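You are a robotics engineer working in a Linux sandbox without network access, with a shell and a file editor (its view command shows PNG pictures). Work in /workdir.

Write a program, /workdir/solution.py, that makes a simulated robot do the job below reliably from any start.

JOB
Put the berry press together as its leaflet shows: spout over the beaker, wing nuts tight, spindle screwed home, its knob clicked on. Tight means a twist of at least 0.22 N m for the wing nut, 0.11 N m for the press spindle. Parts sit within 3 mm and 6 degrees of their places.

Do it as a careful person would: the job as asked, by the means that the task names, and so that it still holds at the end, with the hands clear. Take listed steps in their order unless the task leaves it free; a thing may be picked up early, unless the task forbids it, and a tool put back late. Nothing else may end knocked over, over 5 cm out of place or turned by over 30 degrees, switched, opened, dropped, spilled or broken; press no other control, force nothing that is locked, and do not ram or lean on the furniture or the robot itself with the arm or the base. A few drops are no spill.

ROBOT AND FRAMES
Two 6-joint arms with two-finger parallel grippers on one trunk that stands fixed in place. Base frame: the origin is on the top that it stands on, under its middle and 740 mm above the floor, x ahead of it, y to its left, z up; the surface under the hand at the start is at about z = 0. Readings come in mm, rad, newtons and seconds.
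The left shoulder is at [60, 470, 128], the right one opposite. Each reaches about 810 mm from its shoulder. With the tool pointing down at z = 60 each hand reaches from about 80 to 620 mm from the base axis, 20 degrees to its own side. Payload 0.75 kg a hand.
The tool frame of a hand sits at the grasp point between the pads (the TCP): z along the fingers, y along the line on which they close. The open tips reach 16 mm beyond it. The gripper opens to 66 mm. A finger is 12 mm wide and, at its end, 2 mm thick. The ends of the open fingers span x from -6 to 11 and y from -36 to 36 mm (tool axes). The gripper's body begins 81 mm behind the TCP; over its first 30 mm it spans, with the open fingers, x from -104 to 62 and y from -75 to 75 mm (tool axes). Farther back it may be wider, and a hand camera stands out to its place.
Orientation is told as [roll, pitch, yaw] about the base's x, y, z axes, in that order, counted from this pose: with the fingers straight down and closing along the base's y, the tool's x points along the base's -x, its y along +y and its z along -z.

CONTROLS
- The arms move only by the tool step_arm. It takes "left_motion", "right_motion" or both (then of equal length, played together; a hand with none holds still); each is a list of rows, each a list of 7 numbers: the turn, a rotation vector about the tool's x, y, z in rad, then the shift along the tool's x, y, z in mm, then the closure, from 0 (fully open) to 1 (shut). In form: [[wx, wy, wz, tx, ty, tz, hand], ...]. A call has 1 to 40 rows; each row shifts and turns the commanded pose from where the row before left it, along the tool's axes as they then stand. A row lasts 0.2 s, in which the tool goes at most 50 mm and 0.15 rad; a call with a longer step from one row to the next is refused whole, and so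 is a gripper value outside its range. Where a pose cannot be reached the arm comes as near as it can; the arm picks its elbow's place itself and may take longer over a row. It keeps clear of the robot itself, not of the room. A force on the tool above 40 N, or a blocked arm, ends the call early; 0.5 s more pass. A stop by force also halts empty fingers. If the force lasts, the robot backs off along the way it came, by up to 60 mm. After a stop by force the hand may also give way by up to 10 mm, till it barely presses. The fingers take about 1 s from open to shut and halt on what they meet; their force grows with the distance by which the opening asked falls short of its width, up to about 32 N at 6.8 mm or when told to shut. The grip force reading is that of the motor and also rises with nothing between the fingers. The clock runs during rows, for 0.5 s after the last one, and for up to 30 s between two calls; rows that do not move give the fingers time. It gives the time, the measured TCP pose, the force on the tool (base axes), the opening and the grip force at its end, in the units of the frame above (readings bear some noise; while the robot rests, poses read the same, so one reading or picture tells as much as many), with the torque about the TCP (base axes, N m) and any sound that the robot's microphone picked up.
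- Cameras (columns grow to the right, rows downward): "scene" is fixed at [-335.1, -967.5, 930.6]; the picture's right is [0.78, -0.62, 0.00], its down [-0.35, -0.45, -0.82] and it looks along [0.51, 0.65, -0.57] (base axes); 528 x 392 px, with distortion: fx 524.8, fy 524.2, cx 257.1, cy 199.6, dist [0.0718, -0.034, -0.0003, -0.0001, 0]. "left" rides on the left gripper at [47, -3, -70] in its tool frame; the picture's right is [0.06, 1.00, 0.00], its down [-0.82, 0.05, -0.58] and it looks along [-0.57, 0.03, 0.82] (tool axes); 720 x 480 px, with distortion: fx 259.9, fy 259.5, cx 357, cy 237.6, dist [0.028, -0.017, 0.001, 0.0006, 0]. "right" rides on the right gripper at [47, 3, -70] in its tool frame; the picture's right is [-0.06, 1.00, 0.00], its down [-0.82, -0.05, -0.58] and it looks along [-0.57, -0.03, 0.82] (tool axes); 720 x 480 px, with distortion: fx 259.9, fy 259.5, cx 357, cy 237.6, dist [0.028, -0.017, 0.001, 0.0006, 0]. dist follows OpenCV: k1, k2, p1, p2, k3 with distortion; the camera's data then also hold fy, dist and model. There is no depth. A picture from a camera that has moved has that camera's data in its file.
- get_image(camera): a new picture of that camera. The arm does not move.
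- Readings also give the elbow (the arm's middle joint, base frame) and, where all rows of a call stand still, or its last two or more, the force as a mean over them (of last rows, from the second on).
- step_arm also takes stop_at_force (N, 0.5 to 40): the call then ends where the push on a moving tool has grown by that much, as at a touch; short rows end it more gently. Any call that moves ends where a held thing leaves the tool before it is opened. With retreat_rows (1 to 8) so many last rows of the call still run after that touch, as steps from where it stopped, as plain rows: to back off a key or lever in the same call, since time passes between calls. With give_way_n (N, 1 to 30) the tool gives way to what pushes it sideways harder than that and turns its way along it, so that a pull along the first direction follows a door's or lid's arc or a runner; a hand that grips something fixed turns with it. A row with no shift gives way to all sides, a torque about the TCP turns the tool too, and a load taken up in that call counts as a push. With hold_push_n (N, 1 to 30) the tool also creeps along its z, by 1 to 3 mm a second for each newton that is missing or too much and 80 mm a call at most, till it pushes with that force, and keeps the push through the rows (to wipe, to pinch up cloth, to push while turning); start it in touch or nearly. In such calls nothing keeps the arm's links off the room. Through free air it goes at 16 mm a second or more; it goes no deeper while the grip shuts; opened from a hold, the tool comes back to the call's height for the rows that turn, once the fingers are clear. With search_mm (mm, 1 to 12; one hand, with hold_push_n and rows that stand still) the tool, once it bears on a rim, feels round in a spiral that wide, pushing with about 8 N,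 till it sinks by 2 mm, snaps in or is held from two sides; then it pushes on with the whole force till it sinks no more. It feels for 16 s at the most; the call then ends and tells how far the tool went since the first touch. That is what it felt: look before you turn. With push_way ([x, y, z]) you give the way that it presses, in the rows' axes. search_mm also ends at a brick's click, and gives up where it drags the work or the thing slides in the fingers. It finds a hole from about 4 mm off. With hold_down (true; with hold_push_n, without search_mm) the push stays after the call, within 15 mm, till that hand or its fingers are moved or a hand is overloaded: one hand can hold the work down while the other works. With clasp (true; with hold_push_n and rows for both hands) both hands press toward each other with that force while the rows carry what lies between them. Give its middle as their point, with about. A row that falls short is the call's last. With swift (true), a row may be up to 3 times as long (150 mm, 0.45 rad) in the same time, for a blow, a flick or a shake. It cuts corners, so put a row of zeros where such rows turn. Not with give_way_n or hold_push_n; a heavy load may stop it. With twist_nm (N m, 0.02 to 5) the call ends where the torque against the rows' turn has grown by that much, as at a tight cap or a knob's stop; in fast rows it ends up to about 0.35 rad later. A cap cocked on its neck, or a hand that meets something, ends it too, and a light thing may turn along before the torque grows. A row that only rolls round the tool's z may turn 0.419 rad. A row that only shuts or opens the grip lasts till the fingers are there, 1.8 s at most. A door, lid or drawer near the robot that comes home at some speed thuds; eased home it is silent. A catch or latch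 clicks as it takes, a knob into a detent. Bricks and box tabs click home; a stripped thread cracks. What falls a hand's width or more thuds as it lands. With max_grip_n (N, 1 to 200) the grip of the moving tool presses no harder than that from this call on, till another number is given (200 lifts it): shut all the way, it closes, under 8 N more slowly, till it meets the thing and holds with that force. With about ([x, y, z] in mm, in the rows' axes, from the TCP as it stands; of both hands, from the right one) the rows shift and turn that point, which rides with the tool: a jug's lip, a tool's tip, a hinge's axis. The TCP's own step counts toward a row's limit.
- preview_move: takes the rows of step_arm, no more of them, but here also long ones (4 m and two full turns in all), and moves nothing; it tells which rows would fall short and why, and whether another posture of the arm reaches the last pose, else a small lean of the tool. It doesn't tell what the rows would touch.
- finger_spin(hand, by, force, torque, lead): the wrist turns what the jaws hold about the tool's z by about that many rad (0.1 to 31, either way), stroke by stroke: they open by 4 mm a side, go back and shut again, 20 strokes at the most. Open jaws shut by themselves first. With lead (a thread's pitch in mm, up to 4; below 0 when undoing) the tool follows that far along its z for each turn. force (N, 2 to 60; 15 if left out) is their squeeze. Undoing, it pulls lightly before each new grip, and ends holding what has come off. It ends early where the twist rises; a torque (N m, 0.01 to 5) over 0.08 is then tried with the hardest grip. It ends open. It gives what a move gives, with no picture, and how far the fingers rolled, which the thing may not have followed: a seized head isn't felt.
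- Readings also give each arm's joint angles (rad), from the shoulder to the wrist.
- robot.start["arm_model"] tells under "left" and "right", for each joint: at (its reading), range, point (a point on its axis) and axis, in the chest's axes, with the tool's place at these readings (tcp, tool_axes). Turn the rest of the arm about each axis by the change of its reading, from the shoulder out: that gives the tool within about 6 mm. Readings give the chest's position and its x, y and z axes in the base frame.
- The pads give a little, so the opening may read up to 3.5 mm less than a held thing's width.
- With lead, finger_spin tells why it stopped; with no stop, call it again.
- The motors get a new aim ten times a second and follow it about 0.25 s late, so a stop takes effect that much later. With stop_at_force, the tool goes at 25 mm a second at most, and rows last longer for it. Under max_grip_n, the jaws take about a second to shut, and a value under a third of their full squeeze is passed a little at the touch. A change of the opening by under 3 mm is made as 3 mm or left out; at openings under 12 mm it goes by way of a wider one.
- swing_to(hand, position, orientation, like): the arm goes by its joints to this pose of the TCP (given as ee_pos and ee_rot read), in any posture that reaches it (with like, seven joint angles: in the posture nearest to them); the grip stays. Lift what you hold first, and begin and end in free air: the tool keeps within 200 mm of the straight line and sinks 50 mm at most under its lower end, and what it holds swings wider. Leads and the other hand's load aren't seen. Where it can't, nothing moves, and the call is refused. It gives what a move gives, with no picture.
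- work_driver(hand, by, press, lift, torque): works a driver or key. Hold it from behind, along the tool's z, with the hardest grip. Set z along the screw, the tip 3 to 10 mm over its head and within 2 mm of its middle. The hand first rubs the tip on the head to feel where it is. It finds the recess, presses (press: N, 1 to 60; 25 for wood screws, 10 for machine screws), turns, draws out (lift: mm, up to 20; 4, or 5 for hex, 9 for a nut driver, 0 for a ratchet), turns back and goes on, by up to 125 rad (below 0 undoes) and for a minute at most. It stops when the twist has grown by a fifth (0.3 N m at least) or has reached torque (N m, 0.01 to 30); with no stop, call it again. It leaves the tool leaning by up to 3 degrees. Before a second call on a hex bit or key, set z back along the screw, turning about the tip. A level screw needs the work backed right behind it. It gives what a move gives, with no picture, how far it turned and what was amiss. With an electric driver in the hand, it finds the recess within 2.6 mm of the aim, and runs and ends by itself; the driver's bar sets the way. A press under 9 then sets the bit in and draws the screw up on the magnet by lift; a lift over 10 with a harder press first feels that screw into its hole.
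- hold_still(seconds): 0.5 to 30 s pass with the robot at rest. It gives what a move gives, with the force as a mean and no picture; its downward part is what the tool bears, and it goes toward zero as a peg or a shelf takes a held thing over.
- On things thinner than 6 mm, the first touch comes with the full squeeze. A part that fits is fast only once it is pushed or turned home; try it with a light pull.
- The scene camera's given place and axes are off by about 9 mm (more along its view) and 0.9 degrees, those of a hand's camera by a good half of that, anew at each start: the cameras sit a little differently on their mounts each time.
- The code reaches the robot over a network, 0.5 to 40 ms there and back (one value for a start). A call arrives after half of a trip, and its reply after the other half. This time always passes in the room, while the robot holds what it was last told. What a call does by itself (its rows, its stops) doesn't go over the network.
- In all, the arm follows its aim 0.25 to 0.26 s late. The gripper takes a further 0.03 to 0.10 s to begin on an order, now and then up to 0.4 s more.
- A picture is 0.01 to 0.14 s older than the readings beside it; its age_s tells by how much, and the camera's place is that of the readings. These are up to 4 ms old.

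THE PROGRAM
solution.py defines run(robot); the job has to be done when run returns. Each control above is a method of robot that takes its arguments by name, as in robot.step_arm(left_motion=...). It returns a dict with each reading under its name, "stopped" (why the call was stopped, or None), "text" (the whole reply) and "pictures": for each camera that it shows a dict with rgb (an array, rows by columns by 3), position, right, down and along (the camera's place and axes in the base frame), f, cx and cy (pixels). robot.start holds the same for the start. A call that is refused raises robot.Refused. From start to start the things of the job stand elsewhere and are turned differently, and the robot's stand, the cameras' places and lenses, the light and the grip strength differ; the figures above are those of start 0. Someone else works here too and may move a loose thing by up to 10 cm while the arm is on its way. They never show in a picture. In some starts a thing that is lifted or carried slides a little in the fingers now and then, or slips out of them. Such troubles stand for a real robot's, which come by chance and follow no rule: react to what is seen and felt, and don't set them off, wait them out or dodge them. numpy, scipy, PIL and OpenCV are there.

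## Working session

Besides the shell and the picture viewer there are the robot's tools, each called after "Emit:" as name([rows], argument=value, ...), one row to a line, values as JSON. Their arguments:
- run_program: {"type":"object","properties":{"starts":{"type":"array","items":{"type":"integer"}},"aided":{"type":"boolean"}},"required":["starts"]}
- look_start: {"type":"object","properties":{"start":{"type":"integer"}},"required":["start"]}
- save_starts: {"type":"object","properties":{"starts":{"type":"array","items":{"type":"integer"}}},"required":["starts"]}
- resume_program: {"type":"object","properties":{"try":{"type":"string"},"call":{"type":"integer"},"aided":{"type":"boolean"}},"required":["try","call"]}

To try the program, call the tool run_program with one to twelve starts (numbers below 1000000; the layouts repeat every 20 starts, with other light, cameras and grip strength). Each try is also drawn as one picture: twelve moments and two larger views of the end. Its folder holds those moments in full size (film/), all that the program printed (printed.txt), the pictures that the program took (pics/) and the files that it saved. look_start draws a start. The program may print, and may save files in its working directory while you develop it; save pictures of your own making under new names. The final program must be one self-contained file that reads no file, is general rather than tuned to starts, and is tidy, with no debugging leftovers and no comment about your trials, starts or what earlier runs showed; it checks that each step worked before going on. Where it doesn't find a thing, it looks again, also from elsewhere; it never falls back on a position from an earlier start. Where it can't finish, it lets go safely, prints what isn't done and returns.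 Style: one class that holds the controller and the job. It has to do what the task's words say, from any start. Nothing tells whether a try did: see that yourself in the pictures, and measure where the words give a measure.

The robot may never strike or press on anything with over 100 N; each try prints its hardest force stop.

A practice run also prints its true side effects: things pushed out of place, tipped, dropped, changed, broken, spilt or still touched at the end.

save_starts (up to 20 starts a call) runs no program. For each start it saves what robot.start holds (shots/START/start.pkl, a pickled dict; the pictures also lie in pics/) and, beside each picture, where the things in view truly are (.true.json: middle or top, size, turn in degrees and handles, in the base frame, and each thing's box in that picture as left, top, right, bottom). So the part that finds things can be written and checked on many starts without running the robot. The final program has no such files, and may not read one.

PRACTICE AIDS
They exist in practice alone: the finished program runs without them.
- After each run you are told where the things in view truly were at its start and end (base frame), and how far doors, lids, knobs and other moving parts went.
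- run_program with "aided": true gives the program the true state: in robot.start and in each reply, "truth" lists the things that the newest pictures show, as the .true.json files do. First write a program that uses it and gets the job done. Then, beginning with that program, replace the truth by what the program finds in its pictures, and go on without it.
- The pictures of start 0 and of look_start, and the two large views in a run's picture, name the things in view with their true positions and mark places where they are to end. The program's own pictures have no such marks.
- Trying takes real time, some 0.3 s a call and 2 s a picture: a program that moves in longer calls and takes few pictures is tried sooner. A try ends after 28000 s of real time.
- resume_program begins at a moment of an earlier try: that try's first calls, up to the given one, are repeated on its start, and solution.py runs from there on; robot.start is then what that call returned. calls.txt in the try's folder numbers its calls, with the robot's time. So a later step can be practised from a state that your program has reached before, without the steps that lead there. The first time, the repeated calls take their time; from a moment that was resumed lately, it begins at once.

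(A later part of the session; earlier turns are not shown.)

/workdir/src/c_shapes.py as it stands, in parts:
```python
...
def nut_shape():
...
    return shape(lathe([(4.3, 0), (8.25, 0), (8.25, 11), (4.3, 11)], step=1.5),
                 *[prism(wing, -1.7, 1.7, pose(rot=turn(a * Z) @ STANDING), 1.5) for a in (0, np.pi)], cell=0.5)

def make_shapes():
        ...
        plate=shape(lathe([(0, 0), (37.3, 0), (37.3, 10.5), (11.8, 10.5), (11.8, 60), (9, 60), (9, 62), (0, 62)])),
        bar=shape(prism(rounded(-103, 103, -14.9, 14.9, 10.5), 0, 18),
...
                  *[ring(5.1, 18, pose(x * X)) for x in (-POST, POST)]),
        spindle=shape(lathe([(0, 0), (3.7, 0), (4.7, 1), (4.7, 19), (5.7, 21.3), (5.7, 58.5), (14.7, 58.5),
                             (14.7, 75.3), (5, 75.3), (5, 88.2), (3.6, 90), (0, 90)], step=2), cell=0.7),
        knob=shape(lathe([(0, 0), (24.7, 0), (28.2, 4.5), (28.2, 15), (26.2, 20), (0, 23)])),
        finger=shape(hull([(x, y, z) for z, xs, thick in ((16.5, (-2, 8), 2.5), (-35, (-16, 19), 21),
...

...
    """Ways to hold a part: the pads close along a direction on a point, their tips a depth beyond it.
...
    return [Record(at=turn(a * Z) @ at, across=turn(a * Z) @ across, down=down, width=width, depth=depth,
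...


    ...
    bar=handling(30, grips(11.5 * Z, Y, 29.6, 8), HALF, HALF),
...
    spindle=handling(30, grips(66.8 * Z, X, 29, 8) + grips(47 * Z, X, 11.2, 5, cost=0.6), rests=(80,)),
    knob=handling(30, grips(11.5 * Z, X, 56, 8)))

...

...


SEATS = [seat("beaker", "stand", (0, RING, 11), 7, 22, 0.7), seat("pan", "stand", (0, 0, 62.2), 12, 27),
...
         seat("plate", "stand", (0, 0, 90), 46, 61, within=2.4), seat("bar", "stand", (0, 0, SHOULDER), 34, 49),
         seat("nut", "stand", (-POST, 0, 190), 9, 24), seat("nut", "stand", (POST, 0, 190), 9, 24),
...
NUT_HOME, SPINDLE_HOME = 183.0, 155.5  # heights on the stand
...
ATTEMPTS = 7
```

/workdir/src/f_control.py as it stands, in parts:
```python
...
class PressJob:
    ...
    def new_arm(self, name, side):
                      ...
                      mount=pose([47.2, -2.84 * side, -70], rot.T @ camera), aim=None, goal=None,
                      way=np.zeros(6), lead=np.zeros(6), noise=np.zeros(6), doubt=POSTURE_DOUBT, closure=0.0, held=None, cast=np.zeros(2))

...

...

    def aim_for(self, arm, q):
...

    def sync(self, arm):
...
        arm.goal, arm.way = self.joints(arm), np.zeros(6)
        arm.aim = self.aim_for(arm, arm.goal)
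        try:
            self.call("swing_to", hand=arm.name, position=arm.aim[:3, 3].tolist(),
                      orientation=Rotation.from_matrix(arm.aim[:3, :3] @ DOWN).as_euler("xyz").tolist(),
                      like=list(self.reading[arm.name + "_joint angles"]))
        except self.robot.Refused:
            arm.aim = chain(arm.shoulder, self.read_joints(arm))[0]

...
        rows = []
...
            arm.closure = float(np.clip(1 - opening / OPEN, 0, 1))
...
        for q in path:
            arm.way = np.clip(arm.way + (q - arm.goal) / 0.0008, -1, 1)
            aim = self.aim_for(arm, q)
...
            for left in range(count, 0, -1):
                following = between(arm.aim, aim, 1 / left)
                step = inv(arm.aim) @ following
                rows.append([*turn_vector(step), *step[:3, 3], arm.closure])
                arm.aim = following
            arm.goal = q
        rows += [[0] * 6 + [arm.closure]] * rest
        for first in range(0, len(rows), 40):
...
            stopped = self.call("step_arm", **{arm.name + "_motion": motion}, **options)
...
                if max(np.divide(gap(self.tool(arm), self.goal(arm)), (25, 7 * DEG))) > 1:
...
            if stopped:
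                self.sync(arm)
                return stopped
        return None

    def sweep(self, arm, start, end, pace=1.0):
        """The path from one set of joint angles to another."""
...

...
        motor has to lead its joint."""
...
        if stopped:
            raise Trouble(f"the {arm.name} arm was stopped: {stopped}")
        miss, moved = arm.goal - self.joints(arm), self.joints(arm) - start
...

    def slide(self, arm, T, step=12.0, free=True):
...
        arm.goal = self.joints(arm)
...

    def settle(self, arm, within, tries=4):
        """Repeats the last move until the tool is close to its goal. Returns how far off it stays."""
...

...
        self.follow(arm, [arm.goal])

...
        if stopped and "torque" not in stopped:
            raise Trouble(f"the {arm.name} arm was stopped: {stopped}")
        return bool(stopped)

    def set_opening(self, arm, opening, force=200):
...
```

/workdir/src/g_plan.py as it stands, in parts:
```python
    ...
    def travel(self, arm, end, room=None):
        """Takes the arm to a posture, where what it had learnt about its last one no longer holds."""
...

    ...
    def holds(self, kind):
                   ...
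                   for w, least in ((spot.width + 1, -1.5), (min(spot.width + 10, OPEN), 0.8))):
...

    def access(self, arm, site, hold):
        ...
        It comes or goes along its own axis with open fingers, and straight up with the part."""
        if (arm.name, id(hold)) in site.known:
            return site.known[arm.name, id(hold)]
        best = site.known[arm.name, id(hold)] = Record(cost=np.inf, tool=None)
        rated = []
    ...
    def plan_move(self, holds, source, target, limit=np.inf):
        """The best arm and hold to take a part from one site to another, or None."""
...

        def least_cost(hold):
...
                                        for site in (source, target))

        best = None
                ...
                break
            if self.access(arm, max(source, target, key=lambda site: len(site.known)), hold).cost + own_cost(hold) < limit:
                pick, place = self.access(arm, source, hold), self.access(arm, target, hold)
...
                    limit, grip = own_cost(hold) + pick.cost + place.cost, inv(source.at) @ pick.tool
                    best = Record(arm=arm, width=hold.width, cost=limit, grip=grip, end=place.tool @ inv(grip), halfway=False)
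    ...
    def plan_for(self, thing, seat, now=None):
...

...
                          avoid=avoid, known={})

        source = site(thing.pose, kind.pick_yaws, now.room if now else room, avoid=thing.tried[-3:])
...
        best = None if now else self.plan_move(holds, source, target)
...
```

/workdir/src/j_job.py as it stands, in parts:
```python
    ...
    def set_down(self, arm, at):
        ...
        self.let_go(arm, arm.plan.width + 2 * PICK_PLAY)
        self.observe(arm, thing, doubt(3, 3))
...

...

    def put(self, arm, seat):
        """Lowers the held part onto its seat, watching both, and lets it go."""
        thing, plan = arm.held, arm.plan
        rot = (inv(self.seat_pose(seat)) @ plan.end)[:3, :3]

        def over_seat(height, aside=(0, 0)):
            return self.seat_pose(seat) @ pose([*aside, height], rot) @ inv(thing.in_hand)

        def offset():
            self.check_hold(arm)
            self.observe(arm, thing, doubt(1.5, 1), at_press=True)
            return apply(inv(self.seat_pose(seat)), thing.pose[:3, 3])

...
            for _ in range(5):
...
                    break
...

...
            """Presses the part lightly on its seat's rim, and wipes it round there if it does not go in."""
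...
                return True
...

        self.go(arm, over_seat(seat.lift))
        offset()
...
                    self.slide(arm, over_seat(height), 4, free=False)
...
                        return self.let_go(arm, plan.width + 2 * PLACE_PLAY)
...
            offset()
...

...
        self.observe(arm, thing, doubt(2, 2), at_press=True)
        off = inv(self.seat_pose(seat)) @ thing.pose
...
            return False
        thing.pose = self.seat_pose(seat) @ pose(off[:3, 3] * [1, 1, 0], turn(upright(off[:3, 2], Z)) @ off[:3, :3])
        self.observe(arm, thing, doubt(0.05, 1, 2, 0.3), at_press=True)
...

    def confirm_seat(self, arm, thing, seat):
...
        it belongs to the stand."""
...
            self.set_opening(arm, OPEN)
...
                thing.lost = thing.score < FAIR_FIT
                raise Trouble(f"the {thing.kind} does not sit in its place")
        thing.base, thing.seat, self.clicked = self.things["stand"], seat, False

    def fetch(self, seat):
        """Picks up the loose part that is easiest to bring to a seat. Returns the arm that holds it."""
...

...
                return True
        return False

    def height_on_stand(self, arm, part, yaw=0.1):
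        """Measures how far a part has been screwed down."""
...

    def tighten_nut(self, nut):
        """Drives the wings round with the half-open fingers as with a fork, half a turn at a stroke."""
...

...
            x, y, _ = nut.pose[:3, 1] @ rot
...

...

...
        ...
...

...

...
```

```bash
cd /workdir && cat > ed1.py <<'E'
def sub(file,*pairs):
    p='/workdir/src/'+file;s=open(p).read()
    for a,b in zip(pairs[::2],pairs[1::2]):
        assert s.count(a)==1,(file,s.count(a),a[:70]);s=s.replace(a,b)
    open(p,'w').write(s)
def method(file,name,text):
    """Replaces a whole method (or removes it with text='')."""
    import re
    p='/workdir/src/'+file;s=open(p).read()
    m=re.search(r'^    def %s\(.*?(?=^    def |^    # ---|^\S|\Z)'%name,s,re.S|re.M);assert m,name
    tail=m.group(0)[len(m.group(0).rstrip('\n')):]
    s=s[:m.start()]+(text.strip('\n')+tail if text else '')+s[m.end():];open(p,'w').write(s)
E
cp -r src src_022 && cat > e1.py <<'E'
from ed1 import *
sub('c_shapes.py',
'wing = [(7, 2.3), (12.9, 4.1), (19.7, 13.1), (17.7, 22), (12, 20.7), (7.1, 12.2)]','wing = [(7, 2.2), (13, 4.2), (20.2, 12.9), (18, 21.7), (12.3, 20.8), (7.1, 11.8)]',
'lathe([(4.3, 0), (8, 0), (8, 11), (4.3, 11)], step=1.5)','lathe([(4.3, 0), (8.25, 0), (8.25, 11), (4.3, 11)], step=1.5)',
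'prism(wing, -1.5, 1.5,','prism(wing, -1.7, 1.7,',
'''prism(rounded(-103, 103, -14.8, 14.8, 10.4), 0, 18),
                  lathe([(0, 18), (12.7, 18), (12.7, 22), (0, 22)]), ring(6.5, 22),
                  *[ring(5, 18,''','''prism(rounded(-103, 103, -14.9, 14.9, 10.5), 0, 18),
                  lathe([(0, 18), (12.9, 18), (12.9, 22), (0, 22)]), ring(6.6, 22),
                  *[ring(5.1, 18,''',
'''(5.6, 21.3), (5.6, 58.3), (14.5, 58.3),
                             (14.5, 75.3), (4.9, 75.3), (4.9, 88.5), (3.4, 90), (0, 90)]''','''(5.7, 21.3), (5.7, 58.5), (14.7, 58.5),
                             (14.7, 75.3), (5, 75.3), (5, 88.2), (3.6, 90), (0, 90)]''',
'(25, 0), (27.8, 5.3), (27.8, 15.5), (25.7, 20.9), (0, 23)','(24.7, 0), (28.2, 4.5), (28.2, 15), (26.2, 20), (0, 23)',
'''def grips(at, across, width, depth, yaws=(0,), cost=0.0, down=-Z):
    """Ways to hold a part: the pads close along a direction on a point, their tips a depth beyond it."""
    return [Record(at=turn(a * Z) @ at, across=turn(a * Z) @ across, down=down, width=width, depth=depth, cost=cost) for a in yaws]
''','''def grips(at, across, width, depth, yaws=(0,), cost=0.0, loose=0.0, down=-Z):
    """Ways to hold a part: the pads close along a direction on a point, their tips a depth beyond it.
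    A loose grip is good for carrying, and costs that much more for seating the part."""
    return [Record(at=turn(a * Z) @ at, across=turn(a * Z) @ across, down=down, width=width, depth=depth,
                   cost=cost, loose=loose) for a in yaws]
''',
'''    nut=handling(20, grips(14 * Z, X, 39.4, 5) + grips(5.5 * Z, Z, 11, -1, cost=0.5, down=Y), HALF, rests=(0, 90)),''',
'''    nut=handling(25, grips(6 * Z, Y, 16.4, 4) + grips(14 * Z, X, 40, 5, loose=4)
                 + grips(5.5 * Z, Z, 11, -1, cost=0.5, loose=np.inf, down=Y), HALF, rests=(0, 90)),''',
'grips(66.8 * Z, X, 28.5, 8)','grips(66.8 * Z, X, 29, 8)','grips(11.5 * Z, X, 55.6, 8)','grips(11.5 * Z, X, 56, 8)',
'''def seat(kind, on, at, contact, lift, play=1.0):
    """A part's place on another, the height above it of the first contact and of the approach, and the aim's play."""
    return Record(kind=kind, on=on, at=np.array(at, float), contact=contact, lift=lift, play=play)
''','''def seat(kind, on, at, contact, lift, play=1.0, within=4.0):
    """A part's place on another, the height above it of the first contact and of the approach, the aim's
    play, and how far aside the part may then seem to sit; that is less where the seat does not centre it."""
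    return Record(kind=kind, on=on, at=np.array(at, float), contact=contact, lift=lift, play=play, within=within)
''',
'''seat("disc", "pan", (0, 0, 4), 17, 32), seat("basket", "stand", (0, 0, 66.2), 8, 38),
         seat("plate", "stand", (0, 0, 90), 46, 61),''','''seat("disc", "pan", (0, 0, 4), 17, 32, within=2.4), seat("basket", "stand", (0, 0, 66.2), 8, 38, within=2.4),
         seat("plate", "stand", (0, 0, 90), 46, 61, within=2.4),''',
'NUT_TWIST, SPINDLE_TWIST = 0.31, 0.17  # N m at which the last slow turn ends','NUT_TWIST, SPINDLE_TWIST = 0.42, 0.24  # N m to be read at the wrist, whose own friction takes up to 0.12')

sub('f_control.py','lead=np.zeros((2, 6))','lead=np.zeros(6)')
method('f_control.py','aim_for','''
    def twist(self, arm):
        """The torque against a forward roll of the hand."""
        return -self.tool(arm)[:3, 2] @ self.reading[arm.name + "_wrist_torque"]

    def aim_for(self, arm, q):
        return chain(arm.shoulder, q - arm.offsets - arm.noise + arm.lead + servo_lead(arm.shoulder, q, arm.way))[0]
''')
method('f_control.py','rebase','')
method('f_control.py','sync','''
    def sync(self, arm):
        """Sets the commanded pose, on which all rows build and which a stop changes, so that the arm rests where it is."""
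        arm.goal, arm.way = self.joints(arm), np.zeros(6)
        arm.aim = self.aim_for(arm, arm.goal)
        try:
            self.call("swing_to", hand=arm.name, position=arm.aim[:3, 3].tolist(),
                      orientation=Rotation.from_matrix(arm.aim[:3, :3] @ DOWN).as_euler("xyz").tolist(),
                      like=list(self.reading[arm.name + "_joint angles"]))
        except self.robot.Refused:
            arm.aim = chain(arm.shoulder, self.read_joints(arm))[0]
''')
method('f_control.py','play','''
    def play(self, arm, path, rest=1, opening=None, **options):
        """Sets the fingers if asked to, then follows a path of true joint angles. Returns why it was stopped, if it was."""
        rows = []
        if opening is not None:
            arm.closure = float(np.clip(1 - opening / OPEN, 0, 1))
            rows += [[0] * 6 + [arm.closure]] * (1 if opening else 2)
        for q in path:
            arm.way = np.clip(arm.way + (q - arm.goal) / 0.0008, -1, 1)
            aim = self.aim_for(arm, q)
            only_rolls = np.allclose(aim[:, 2:], arm.aim[:, 2:], rtol=0, atol=1e-8)
            count = int(max(np.divide(gap(arm.aim, aim), (48, 0.415 if only_rolls else 0.145)))) + 1
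            for left in range(count, 0, -1):
                following = between(arm.aim, aim, 1 / left)
                step = inv(arm.aim) @ following
                rows.append([*turn_vector(step), *step[:3, 3], arm.closure])
                arm.aim = following
            arm.goal = q
        rows += [[0] * 6 + [arm.closure]] * rest
        for first in range(0, len(rows), 40):
            motion = np.round(rows[first:first + 40], 7).tolist()
            stopped = self.call("step_arm", **{arm.name + "_motion": motion}, **options)
            if not stopped and first + 40 >= len(rows) and len(path):
                if max(np.divide(gap(self.tool(arm), self.goal(arm)), (25, 7 * DEG))) > 1:
                    stopped = "it fell short of its aim"
            if stopped:
                self.sync(arm)
                return stopped
        return None
''')
method('f_control.py','follow','''
    def follow(self, arm, path, trust=0.0):
        """Follows a path to its end. As far as the way is trusted to be free, the miss teaches how far each
        motor has to lead its joint."""
        start, stopped = self.joints(arm), self.play(arm, path)
        if stopped:
            raise Trouble(f"the {arm.name} arm was stopped: {stopped}")
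        miss, moved = arm.goal - self.joints(arm), self.joints(arm) - start
        telling = (abs(arm.way) == 1) & ((abs(moved) > 0.1 * DEG) | (miss * arm.way > 0))
        arm.lead = np.clip(arm.lead + trust * telling * miss, -1.5 * DEG, 1.5 * DEG)
''')
method('f_control.py','slide','''
    def slide(self, arm, T, step=12.0, free=True):
        """Moves the tool straight to a pose."""
        arm.goal = self.joints(arm)
        self.follow(arm, self.line(arm, self.goal(arm), T, step), 0.6 * free)
''')
method('f_control.py','set_opening','''
    def hold_at(self, arm, T):
        """Brings the tool to a pose and eases the motors off, so that the joints' friction keeps it there."""
        self.slide(arm, T, 8)
        self.settle(arm, 1.8, tries=2)
        arm.way = np.zeros(6)
        self.follow(arm, [arm.goal])

    def roll(self, arm, to, pace=0.4, **options):
        """Turns the last joint alone to an angle. Returns whether a growing twist stopped it."""
        path = np.linspace(arm.goal, np.r_[arm.goal[:5], to], int(abs(to - arm.goal[5]) / pace) + 2)
        stopped = self.play(arm, path[1:], **options)
        if stopped and "torque" not in stopped:
            raise Trouble(f"the {arm.name} arm was stopped: {stopped}")
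        return bool(stopped)

    def set_opening(self, arm, opening, force=200):
        self.play(arm, [], rest=1 if opening else 2, opening=opening, max_grip_n=force)
''')
sub('g_plan.py',
'''        arm.lead, arm.noise, arm.doubt = np.zeros((2, 6)), np.zeros(6), POSTURE_DOUBT
        self.follow(arm, self.route(arm, end, room or self.room([arm.held])))''',
'''        path = self.route(arm, end, room or self.room([arm.held]))
        arm.lead, arm.noise, arm.doubt = np.zeros(6), np.zeros(6), POSTURE_DOUBT
        self.follow(arm, path, 0.8)''',
'yield Record(tool=T, width=spot.width, cost=spot.cost)','yield Record(tool=T, width=spot.width, cost=spot.cost, loose=spot.loose)',
'''        if (arm.name, id(hold)) in site.known:
            return site.known[arm.name, id(hold)]
        best = site.known[arm.name, id(hold)] = Record''','''        if (arm.name, id(hold)) in site.known:
            return site.known[arm.name, id(hold)]
        best = site.known[arm.name, id(hold)] = Record''',
'''        def least_cost(hold):
            return hold.cost + sum(np.arccos(np.clip((-site.poses[:, 2] @ hold.tool[:, 2]).max(), -1, 1)) ** 2
                                   for site in (source, target))
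''','''        def own_cost(hold):
            return hold.cost + (hold.loose if target.is_seat else 0)

        def least_cost(hold):
            return own_cost(hold) + sum(np.arccos(np.clip((-site.poses[:, 2] @ hold.tool[:, 2]).max(), -1, 1)) ** 2
                                        for site in (source, target))
''',
'''hold).cost + hold.cost < limit:
                pick''','''hold).cost + own_cost(hold) < limit:
                pick''',
'''                if hold.cost + pick.cost + place.cost < limit:
                    limit, grip = hold.cost + pick''','''                if own_cost(hold) + pick.cost + place.cost < limit:
                    limit, grip = own_cost(hold) + pick''',
'''        def site(at, yaws, room, play=PICK_PLAY, lift=PICK_LIFT, avoid=()):
            poses = np.array([at @ pose(rot=turn(a * Z)) for a in yaws])
            return Record(at=at, poses=poses, room=room, play=play, lift=lift, avoid=avoid, known={})

        source = site(thing.pose, kind.pick_yaws, now.room if now else room, avoid=thing.tried[-3:])
        target = site(self.seat_pose(seat), kind.yaws, room, PLACE_PLAY, seat.lift)''',
'''        def site(at, yaws, room, is_seat=False, avoid=()):
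            return Record(at=at, poses=np.array([at @ pose(rot=turn(a * Z)) for a in yaws]), room=room, is_seat=is_seat,
                          play=PLACE_PLAY if is_seat else PICK_PLAY, lift=seat.lift if is_seat else PICK_LIFT,
                          avoid=avoid, known={})

        source = site(thing.pose, kind.pick_yaws, now.room if now else room, avoid=thing.tried[-3:])
        target = site(self.seat_pose(seat), kind.yaws, room, is_seat=True)''')

sub('j_job.py','''        self.observe(arm, thing, doubt(3, 3))
        thing.lost = thing.score < GOOD_FIT''','''        self.observe(arm, thing, doubt(3, 3))
        thing.lost, thing.tried = thing.score < GOOD_FIT, []''')
method('j_job.py','put','''
    def put(self, arm, seat):
        """Lowers the held part onto its seat, watching both, and lets it go."""
        thing, plan = arm.held, arm.plan
        rot = (inv(self.seat_pose(seat)) @ plan.end)[:3, :3]

        def over_seat(height, aside=(0, 0)):
            return self.seat_pose(seat) @ pose([*aside, height], rot) @ inv(thing.in_hand)

        def offset():
            self.check_hold(arm)
            self.observe(arm, thing, doubt(1.5, 1), at_press=True)
            return apply(inv(self.seat_pose(seat)), thing.pose[:3, 3])

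        def aims(aside):
            for _ in range(5):
                self.slide(arm, over_seat(seat.contact + 4, aside), 6)
                miss = np.linalg.norm(offset()[:2] - aside)
                if miss < seat.play:
                    break
            return miss < 2 * seat.play

        def enters(aside):
            """Presses the part lightly on its seat's rim, and wipes it round there if it does not go in."""
            height = seat.contact - 7
            self.slide(arm, over_seat(height, aside), 3, free=False)
            if offset()[2] < seat.contact - 3.5:
                return True
            spiral = [2.5 * np.sin(a / 3) * np.array([np.cos(a), np.sin(a)]) for a in np.linspace(0, 3 * np.pi, 19)]
            self.follow(arm, [joints_for(arm.shoulder, over_seat(height, aside + by))[0] for by in spiral])
            return offset()[2] < seat.contact - 3.5

        self.go(arm, over_seat(seat.lift))
        offset()
        for aside in np.array([(0, 0), (0, 0), (1.2, 0), (-0.6, 1), (-0.6, -1)]) * (-1) ** arm.misses:
            if aims(aside) and enters(aside):
                for height, enough in ((-1.5, 2), (-5, 3.8)):
                    self.slide(arm, over_seat(height), 4, free=False)
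                    if offset()[2] < enough:
                        return self.let_go(arm, plan.width + 2 * PLACE_PLAY)
            self.slide(arm, over_seat(seat.contact + 10), 6, free=False)
            offset()
        arm.misses += 1
        raise Trouble(f"the {thing.kind} does not go onto its seat")
''')
method('j_job.py','confirm_seat','''
    def sits(self, arm, thing, seat):
        """Whether a picture shows a part upright in its place."""
        self.observe(arm, thing, doubt(2, 2), at_press=True)
        off = inv(self.seat_pose(seat)) @ thing.pose
        if thing.score < POOR_FIT or abs(off[2, 3]) > 4.2 or angle(off[:3, 2], Z) > 6 * DEG:
            return False
        thing.pose = self.seat_pose(seat) @ pose(off[:3, 3] * [1, 1, 0], turn(upright(off[:3, 2], Z)) @ off[:3, :3])
        self.observe(arm, thing, doubt(0.05, 1, 2, 0.3), at_press=True)
        return np.linalg.norm(apply(inv(self.seat_pose(seat)), thing.pose[:3, 3])[:2]) < seat.within

    def confirm_seat(self, arm, thing, seat):
        """Checks that a part that was let go sits in its place, if need be also from above. From then on
        it belongs to the stand."""
        placed = thing.pose
        if not self.sits(arm, thing, seat):
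            thing.pose, above = placed, apply(self.seat_pose(seat), (thing.shape.high[2] + 30) * Z)
            above[2] = max(above[2], self.things["stand"].pose[2, 3] + SHOULDER)
            arm, rot = self.reach_down(above, 0)
            self.set_opening(arm, OPEN)
            self.go(arm, pose(above, rot))
            if not self.sits(arm, thing, seat):
                thing.lost = thing.score < FAIR_FIT
                raise Trouble(f"the {thing.kind} does not sit in its place")
        thing.base, thing.seat, self.clicked = self.things["stand"], seat, False
''')
method('j_job.py','twist','')
method('j_job.py','roll_back','''
    def wrench(self, arm, torque):
        """Rolls on in small steps until the twist at rest has reached a torque. Returns whether it has."""
        for to in np.arange(arm.goal[5], min(arm.goal[5] + 45 * DEG, JOINT_HIGH[5]), 4 * DEG)[1:]:
            self.roll(arm, to, rest=2)
            if self.twist(arm) > torque:
                return True
        return False
''')
method('j_job.py','tighten_nut','''
    def tighten_nut(self, nut):
        """Drives the wings round with the half-open fingers as with a fork, half a turn at a stroke."""
        arm, rot = self.reach_down(apply(nut.pose, WINGS * Z), 11)

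        def behind_wings():
            x, y, _ = nut.pose[:3, 1] @ rot
            return wrap(np.arctan2(-x, y) + 0.45 + 0.9, np.pi) - 0.9

        def fork(back=0):
            return pose(apply(nut.pose, WINGS * Z) - (11 + back) * rot[:, 2], rot @ turn(behind_wings() * Z))

        self.set_opening(arm, 54)
        self.go(arm, fork(28))
        self.height_on_stand(arm, nut, 15)
        for _ in range(9):
            self.hold_at(arm, fork())
            for _ in range(4):
                snug = self.roll(arm, 2.35, 0.25, opening=24, max_grip_n=15, twist_nm=0.1) or self.twist(arm) > 0.2
                tight = snug and self.wrench(arm, NUT_TWIST)
                y = self.tool(arm)[:3, 1]
                nut.pose = pose(nut.pose[:3, 3], turn((np.arctan2(y[1], y[0]) - 33 * DEG) * Z))
                self.roll(arm, behind_wings(), opening=54, max_grip_n=200)
                if snug:
                    break
            if self.height_on_stand(arm, nut, 15) < NUT_HOME + 3 and tight:
                return self.draw_back(arm, 28)
        raise Trouble("the wing nut does not tighten")
''')
method('j_job.py','screw_spindle','''
    def screw_spindle(self, spindle):
        """Turns the spindle by its collar, a third of a turn at a stroke, until it is home and tight."""
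        arm, rot = self.reach_down(apply(spindle.pose, COLLAR * Z), 8)

        def grip(roll, back=0):
            return pose(apply(spindle.pose, (COLLAR - 1) * Z) - (8 + back) * rot[:, 2], rot @ turn(roll * Z))

        def screws_down():
            for _ in range(3):
                snug = self.roll(arm, 1.1, 0.2, opening=0, max_grip_n=10, twist_nm=0.12) or self.twist(arm) > 0.18
                if self.width(arm) < 24:
                    raise Trouble("the fingers missed the spindle")
                self.roll(arm, -0.4 if snug else -1.1, opening=44, max_grip_n=200)
                if snug:
                    return True
            return False

        self.set_opening(arm, 44)
        self.go(arm, grip(-1.1, 28))
        self.height_on_stand(arm, spindle)
        snug = tight = False
        for _ in range(14):
            self.hold_at(arm, grip(-0.4 if snug else -1.1))
            if snug:
                self.set_opening(arm, 0, 20)
                snug = tight = self.wrench(arm, SPINDLE_TWIST)
                self.set_opening(arm, 44)
            else:
                snug, tight = screws_down(), False
            if self.height_on_stand(arm, spindle) < SPINDLE_HOME + 3.5 and tight:
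                return self.draw_back(arm, 28)
        raise Trouble("the spindle does not screw home")
''')
sub('c_shapes.py','COLLAR, KNOB_TOP = 66.8, 23.0          # heights on the spindle and the knob','WINGS, COLLAR, KNOB_TOP = 14.5, 66.8, 23.0     # heights on the nut, the spindle and the knob')
E
python3 e1.py && sh mklib.sh && cat t30.py t31.py | head -70; sh lg.sh 022_start1 2 3 140
```

```text
# planner on the found layouts
import os;os.environ['OMP_NUM_THREADS']='1'
from dev0 import *
import sys
def one(s):
    start=pickle.load(open(f'/workdir/shots/{s}/start.pkl','rb'));job=PressJob(Record(start=start));F=pickle.load(open(f'cal/found{s}.pkl','rb'));out=[];t0=time.time()
    for n,T in F.items(): job.things['other nut' if n=='nut2' else n].pose=T
    for t in job.things.values():
        if t.kind in KINDS and gap(t.pose,job.things['stand'].pose)[0]<220 and (p:=job.plan_early(t)):
            out.append(f"EARLY {t.name} {p.arm.name[0]}{p.cost:.1f}/w{p.width}/{angle((t.pose@p.grip)[:3,2],-Z)/DEG:.0f}/{angle((p.end@p.grip)[:3,2],-Z)/DEG:.0f}=>({p.end[0,3]:.0f},{p.end[1,3]:.0f},t{angle(p.end[:3,2],Z)/DEG:.0f})");t.pose=p.end
    out.append(f'[{time.time()-t0:.0f}s]')
    for seat in SEATS:
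        loose=[t for t in job.things.values() if t.kind==seat.kind and not t.base]
        plans=[(job.plan_for(t,seat),t) for t in loose];ok=[p for p in plans if p[0]]
        if ok:
            p,t=min(ok,key=lambda i:i[0].cost);out.append(f"{seat.kind[:3]} {p.arm.name[0]}{p.cost:.1f}/{angle((t.pose@p.grip)[:3,2],-Z)/DEG:.0f}/{angle((p.end@p.grip)[:3,2],-Z)/DEG:.0f}"+'w'*(p.width==11))
            if p.halfway:
                t.pose=p.end;p=job.plan_for(t,seat);out.append(f"=>({t.pose[0,3]:.0f},{t.pose[1,3]:.0f},t{angle(t.pose[:3,2],Z)/DEG:.0f}) {p.arm.name[0]}{p.cost:.1f}/{angle((t.pose@p.grip)[:3,2],-Z)/DEG:.0f}/{angle((p.end@p.grip)[:3,2],-Z)/DEG:.0f}{'H'*p.halfway}")
        else: t=loose[0];out.append(f'**{seat.kind} NONE**')
        t.pose=job.seat_pose(seat);t.base=job.things['stand']
        if seat.kind=='nut': t.pose=shifted(t.pose,-7*Z)
        if seat.kind=='spindle': t.pose=shifted(t.pose,-12.5*Z)
    return f'{s} {time.time()-t0:.0f}s '+' '.join(out)
if __name__=='__main__':
    from multiprocessing import Pool
    with Pool(2) as p:
        for r in p.imap(one,[int(a) for a in sys.argv[1:]] or range(20)): print(r,flush=True)
import os;os.environ['OMP_NUM_THREADS']='1'
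from dev0 import *
import sys
def staged(s,upto):
    start=pickle.load(open(f'/workdir/shots/{s}/start.pkl','rb'));job=PressJob(Record(start=start));F=pickle.load(open(f'cal/found{s}.pkl','rb'))
    for n,T in F.items(): job.things['other nut' if n=='nut2' else n].pose=T
    for seat in SEATS[:upto]:
        t=job.things[seat.kind];t.pose=job.seat_pose(seat);t.base=job.things['stand']
    return job
if __name__=='__main__':
  for s in(0,7,11):
    job=staged(s,6);holds=list(job.holds('nut'));print(s,len(holds),sorted({round(angle(h.tool[:3,2],-Z)/DEG) for h in holds}))
    def site(at, yaws, play=PICK_PLAY, lift=PICK_LIFT, avoid=()): return Record(at=at, poses=np.array([at @ pose(rot=turn(a * Z)) for a in yaws]), play=play, lift=lift, avoid=avoid, known={})
    for n in('nut','other nut'):
        t=job.things[n];room=job.room([t]);print(n,t.pose[:3,3],t.pose[:3,2],t.pose[:3,0],[p[:2].round() for p in job.free_spots(t)])
        for arm in job.arms:
            A=[(job.access(arm,room,site(t.pose,HALF),h).cost,angle(h.tool[:3,2],-Z)/DEG) for h in holds];print('  ',arm.name,sorted({(round(b),round(a,1)) for a,b in A if a<9}).__repr__().replace('np.float64','')[:400])
    for seat in SEATS[6:8]:
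        for arm in job.arms:
            A=[(job.access(arm,room,site(job.seat_pose(seat),ROUND,5,24),h).cost,angle(h.tool[:3,2],-Z)/DEG) for h in holds];print('  seat',seat.at,arm.name,sorted({round(b) for a,b in A if a<9}))
== state 2 disc call 98 real 487
plan left cost 0.11 w 22 pick lean 11 place lean 10 halfway False
101 t204 l take disc sc 0.67/660 w38.1 at [214.4 158.4 18.7] tilt 0.3 err [5.4 -2.6 -2.3] tilt 0
103 t207 l take disc sc 0.60/680 w38.1 at [214.7 158.5 18.4] tilt 0.4 err [5.7 -2.5 -2.6] tilt 0
107 t213 l take disc sc 0.58/575 w21.1 at [215.2 158.9 56.9] tilt 0.5 err [5.2 -3.1 -2.1] tilt 0 slid 0.7mm 2.0deg
109 t219 l put disc sc 0.56/570 w21.1 off [0.1 2.8 31.5] tilt 0.6 yaw 99 | st 0.59/165 err [0.1 -0. 0.9] tilt 0 slid 0.8mm 3.4deg
111 t221 l put disc sc 0.57/574 w21.1 off [-0.8 0.7 19.8] tilt 0.2 yaw 108 | st 0.52/188 err [0.3 -0. 1. ] tilt 0 slid 0.8mm 0.7deg
113 t223 l put disc sc 0.58/576 w21.1 off [-0.4 -0.6 19.2] tilt 0.3 yaw 103 | st 0.55/181 err [-0.2 -0.4 1.5] tilt 0 slid 0.8mm 2.6deg
115 t225 l enters disc sc 0.58/577 w21.1 off [-0.3 0.5 14.4] tilt 0.2 yaw 109 | st 0.51/175 err [-0.1 -0.3 1.6] tilt 1 slid 0.9mm 1.2deg
118 t233 l enters disc sc 0.58/576 w21.1 off [-0.5 -0.7 10.5] tilt 0.1 yaw 101 | st 0.56/154 err [-0.2 -0.2 0.5] tilt 0 slid 0.9mm 2.4deg
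120 t235 l put disc sc 0.56/580 w21.1 off [0.6 -0. 0.1] tilt 0.2 yaw 108 | st 0.51/132 err [-0.4 -0.3 1. ] tilt 0 slid 0.7mm 0.6deg
123 t239 l confirm_seat disc sc 0.63/659 w32.0 off [3.2 -2.3 -0.5] tilt 0.2 yaw 105 | st 0.56/221 err [1. 0.1 0.8] tilt 0
124 t239 l confirm_seat disc sc 0.62/660 w32.0 off [3.2 -2.4 -0.6] tilt 0.0 yaw 104 | st 0.56/218 err [1. 0.2 1. ] tilt 0
!! The disc needs another try: the disc does not sit in its place
plan right cost 0.02 w 22 pick lean 5 place lean 5 halfway False
129 t260 r take disc sc 0.64/677 w38.1 at [356.9 -19.8 86.2] tilt 0.0 err [0.9 -4.8 -0.8] tilt 0
131 t262 r take disc sc 0.61/676 w38.1 at [356.3 -19.4 86.2] tilt 0.2 err [0.3 -4.4 -0.8] tilt 0
137 t271 r take disc sc 0.59/551 w20.7 at [356.2 -19.6 126.8] tilt 0.1 err [1.2 -4.6 -0.2] tilt 0 slid 0.2mm 1.4deg
139 t274 r put disc sc 0.58/553 w20.7 off [-0.4 1.9 29.7] tilt 0.2 yaw 104 | st 0.54/143 err [0.3 -0.6 1.2] tilt 0 slid 0.2mm 2.1deg
141 t276 r put disc sc 0.59/550 w20.7 off [-2.7 0.1 20.3] tilt 0.5 yaw 106 | st 0.51/126 err [0.5 0.1 1.6] tilt 0 slid 0.2mm 1.9deg
143 t277 r put disc sc 0.57/550 w20.7 off [-0.3 1.1 20. ] tilt 0.4 yaw 105 | st 0.62/133 err [0.6 -0.4 0.9] tilt 0 slid 0.2mm 1.9deg
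145 t279 r put disc sc 0.57/550 w20.7 off [0.8 0.9 21.7] tilt 0.3 yaw 105 | st 0.63/138 err [-0.2 0.4 0.6] tilt 0 slid 0.2mm 1.6deg
147 t281 r put disc sc 0.58/550 w20.7 off [-0.1 0.2 20.8] tilt 0.1 yaw 105 | st 0.64/134 err [-0.1 -0.4 0.7] tilt 0 slid 0.2mm 1.9deg
149 t283 r enters disc sc 0.60/550 w20.7 off [0.6 -0.5 7.9] tilt 0.2 yaw 106 | st 0.55/126 err [-0.4 -0. 0.6] tilt 0 slid 0.2mm 1.3deg
151 t285 r put disc sc 0.56/551 w20.7 off [0.2 0.1 -0. ] tilt 0.6 yaw 105 | st 0.58/102 err [0.2 -0.3 0.8] tilt 0 slid 0.2mm 1.8deg
154 t289 r confirm_seat disc sc 0.65/662 w31.6 off [-0.1 -0.2 -0.2] tilt 0.3 yaw 105 | st 0.61/171 err [-0.2 0.2 0.7] tilt 0
155 t289 r confirm_seat disc sc 0.66/668 w31.6 off [-0.1 -0.2 -0.3] tilt 0.0 yaw 106 | st 0.63/171 err [-0.2 0.2 0.7] tilt 0
```

```bash
cd /workdir && ls && wc -l src/*.py dev.py && cat mkdev.sh mklib.sh lg.sh && cat dev.py
```

```text
__pycache__
base0.py
boot.pkl
boot.py
cal
cams4.pkl
cams46.pkl
dev.py
dev0.py
devh.py
e1.py
ed0.py
ed1.py
exp1.py
exp10.py
exp11.py
exp12.py
exp2.py
exp3.py
exp4.py
exp5.py
exp6.py
exp7.py
exp8.py
exp9.py
fitgeo.py
fric.py
fric2.py
fric3.py
geo.pkl
kin0.py
lay.py
lg.sh
lib.py
lib_find.py
meas.py
mkdev.sh
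mklib.sh
mont.py
pics
refit.py
replay.py
runs
servo.pkl
sfm.pkl
sfm.py
shapes_fit.py
sheet.py
shots
solution.py
src
src_022
start0
t1.py
t10.py
t11.py
t12.py
t13.py
t14.py
t15.py
t16.py
t17.py
t18.py
t19.py
t2.py
t20.py
t21.py
t22.py
t23.py
t24.py
t25.py
t26.py
t27.py
t28.py
t29.py
t3.py
t30.py
t31.py
t32.py
t33.py
t34.py
t35.py
t36.py
t37.py
t38.py
t39.py
t4.py
t5.py
t6.py
t7.py
t8.py
t9.py
truth.py
v
   82 src/a_geom.py
  166 src/b_solids.py
  155 src/c_shapes.py
   76 src/d_arm.py
  209 src/e_vision.py
  151 src/f_control.py
  222 src/g_plan.py
  124 src/h_see.py
  208 src/i_find.py
  362 src/j_job.py
   86 dev.py
 1841 total
#!/bin/sh
# usage: mkdev.sh [run first last]
sh /workdir/mklib.sh; cd /workdir; cat lib.py dev.py > solution.py
if [ -n "$1" ]; then echo "RESUME=('$1',$2,$3)" >> solution.py; else echo "RESUME=None" >> solution.py; fi
python3 -m py_compile solution.py
cat src/[a-z]_*.py > lib.py
#!/bin/sh
# lg.sh run from to : log lines between states
grep -v "^find" runs/$1/log.txt | awk "/== state $2 /{f=1} /== state $3 /{f=0} f" | sed 's/offset<//; s/height_on_stand<//; s/other nut/nut2/; s/ [0-9.]*s$//; s/; the commanded pose is now the measured one//; s/  */ /g; s/\[ /[/g' | cut -c1-${4:-170}


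# ======== development harness
import pickle,os,sys,time,traceback,builtins
np.set_printoptions(precision=1,suppress=True,linewidth=200)
LOG=open('log.txt','a');OBS=open('obs.pkl','ab')
def P(*a): builtins.print(*a,file=LOG,flush=True)
def print(*a): P('!!',*a);builtins.print(*a)
TN={'board':'board','leaflet':'leaflet','stand':'press stand','beaker':'beaker','pan':'pan','disc':'disc','basket':'basket','plate':'plate','bar':'cross bar','nut':'wing nut','spindle':'press spindle','knob':'knob','block':'block'}
class Proxy:
    def __init__(s,robot,n=0): s.r=robot;s.start=robot.start;s.Refused=robot.Refused;s.n=n;s.truth=robot.start.get('truth');s.f=open('replies.txt','a')
    def __getattr__(s,k):
        def f(**a):
            r=getattr(s.r,k)(**a);s.n+=1
            if k=='get_image': s.truth=r.get('truth')
            h=a.get('hand') or ('left' if 'left_motion' in a else 'right')
            d={x:(len(y) if x.endswith('motion') else y) for x,y in a.items() if x not in('position','orientation','like')}
            extra=[l for l in r['text'].split('\n') if not l.startswith(('left','right','chest','time_s'))] if k!='get_image' else ''
            builtins.print(s.n,k,d,r.get('time_s'),r.get(h+'_ee_pos'),r.get(h+'_ee_rot'),'F',r.get(h+'_ft_force'),'T',r.get(h+'_wrist_torque'),'w',r.get(h+'_width'),r.get(h+'_gripper_force'),extra,file=s.f,flush=True)
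            extra=[l for l in extra if not l.startswith(('truth','picture','stops so far'))]
            if extra: P('  #',s.n,str(extra)[:160])
            return r
        return f
def draw(job,view,things):
    im=view.rgb[...,::-1].copy()
    for th in things:
        if th.pose is None: continue
        e=job.edges_of(view,th,3)
        if not len(e.local): continue
        for x,a in zip(e.pixels,edge_equations(view,e,th.pose,1)[2]): cv2.circle(im,(int(x[0]*16),int(x[1]*16)),12,(0,255,0) if a>.4 else (255,0,255),-1,cv2.LINE_AA,4)
    return im
def centre(th): return apply(th.pose,{'stand':[0,-30,99.5],'pan':[0,-15,10.5],'knob':[0,0,11.5]}.get(th.kind,th.shape.middle))
class Dev(PressJob):
    def true(s,th):
        T=[t for t in s.robot.truth or [] if t['name'].endswith(TN[th.kind])]
        return min(T,key=lambda t:np.linalg.norm(centre(th)-t['centre'])) if T else None
    def snapshot(s):
        d={k:v for k,v in vars(s).items() if k not in('robot','shapes','matches','reading')}
        d['reading']={k:v for k,v in s.reading.items() if k not in('pictures','truth','arm_model')}
        for t in s.things.values(): t.shape=None
        b=pickle.dumps(d)
        for t in s.things.values(): t.shape=s.shapes[t.kind]
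        return b
    def observe(s,arm,th,spread,at_press=False):
        before=s.snapshot();t0=time.time()
        try: v=super().observe(arm,th,spread,at_press)
        finally: pickle.dump((s.robot.n,before,arm.name,th.name,spread,at_press,s.robot.truth),OBS);OBS.flush()
        st=s.things['stand'];f=sys._getframe(1)
        who=f.f_code.co_name+('<'+f.f_back.f_code.co_name if f.f_code.co_name in('offset','height_on_stand') else '')
        line=f"{s.robot.n} t{s.reading['time_s']:.0f} {arm.name[0]} {who} {th.name} sc {th.score:.2f}/{th.evidence:.0f} w{s.width(arm):.1f}"
        t=s.true(th)
        if at_press:
            D=inv(s.seat_pose(s.seat))@th.pose;line+=f" off {D[:3,3]} tilt {angle(D[:3,2],Z)/DEG:.1f} yaw {np.arctan2(D[1,0],D[0,0])/DEG:.0f} | st {st.score:.2f}/{st.evidence:.0f}"
            u=s.true(st)
            if t and u: line+=f" err {(centre(th)-centre(st)-np.subtract(t['centre'],u['centre']))@st.pose[:3,:3]} tilt {t['tilt']}"
        else:
            line+=f" at {centre(th)} tilt {angle(th.pose[:3,2],Z)/DEG:.1f}"
            if t: line+=f" err {centre(th)-t['centre']} tilt {t['tilt']}"
        if arm.held: D=arm.plan.grip@th.in_hand;line+=f" slid {np.linalg.norm(apply(th.in_hand,th.shape.middle)-apply(inv(arm.plan.grip),th.shape.middle)):.1f}mm {gap(D,pose())[1]/DEG:.1f}deg"
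        P(line+f' {time.time()-t0:.1f}s');cv2.imwrite(f'o{s.robot.n:04d}.jpg',draw(s,v,[th]+[p for p in s.things.values() if at_press and (p.base or p is st)]),[1,88]);return v
    def find(s,th,views,*a):
        t=time.time();r=super().find(th,views,*a);P('find',th.name,f'{r:.2f} {time.time()-t:.0f}s',None if th.pose is None else (centre(th),round(angle(th.pose[:3,2],Z)/DEG)));return r
    def take(s,th,p):
        P('plan',p.arm.name,f'cost {p.cost:.2f} w {p.width} pick lean {angle((th.pose@p.grip)[:3,2],-Z)/DEG:.0f} place lean {angle((p.end@p.grip)[:3,2],-Z)/DEG:.0f} halfway {p.halfway}');return super().take(th,p)
    def twist(s,arm,T,rows,torque):
        q=s.joints(arm)[5];r=super().twist(arm,T,rows,torque);P(f'   twist {torque} {r} {q/DEG:.0f}->{s.joints(arm)[5]/DEG:.0f} w {s.width(arm)} tz {s.tool(arm)[:3,2]@s.reading[arm.name+"_wrist_torque"]:.2f} err',s.tool(arm)[:3,3]-T[:3,3]);return r
    seat=SEATS[0]
    def persist(s,step,subject):
        if step.__name__=='assemble': s.seat=subject;s.save([x is subject for x in SEATS].index(True))
        return super().persist(step,subject)
    def save(s,tag):
        pickle.dump((s.robot.n,pickle.loads(s.snapshot())),open(f'state_{tag}.pkl','wb'))
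        P('== state',tag,s.seat.kind,'call',s.robot.n,'real',round(time.time()-T0))
T0=time.time()
def run(robot):
    try:
        if not RESUME: return Dev(Proxy(robot)).run()
        n,d=pickle.load(open(f'/workdir/runs/{RESUME[0]}/state_{RESUME[1]}.pkl','rb'));job=Dev.__new__(Dev);vars(job).update(d);job.robot=Proxy(robot,n);job.shapes=make_shapes();job.reading=robot.start;job.matches=[]
        for t in job.things.values():
            t.shape=job.shapes[t.kind]
            if t.base: t.seat=next(x for x in SEATS if x.kind==t.kind and (x.at==t.seat.at).all())
        for a in job.arms: job.sync(a)
        for seat in SEATS[RESUME[1]:RESUME[2]]: job.persist(job.assemble,seat)
        job.withdraw()
    except Exception: P(traceback.format_exc());raise
    finally: P('real',round(time.time()-T0))
```

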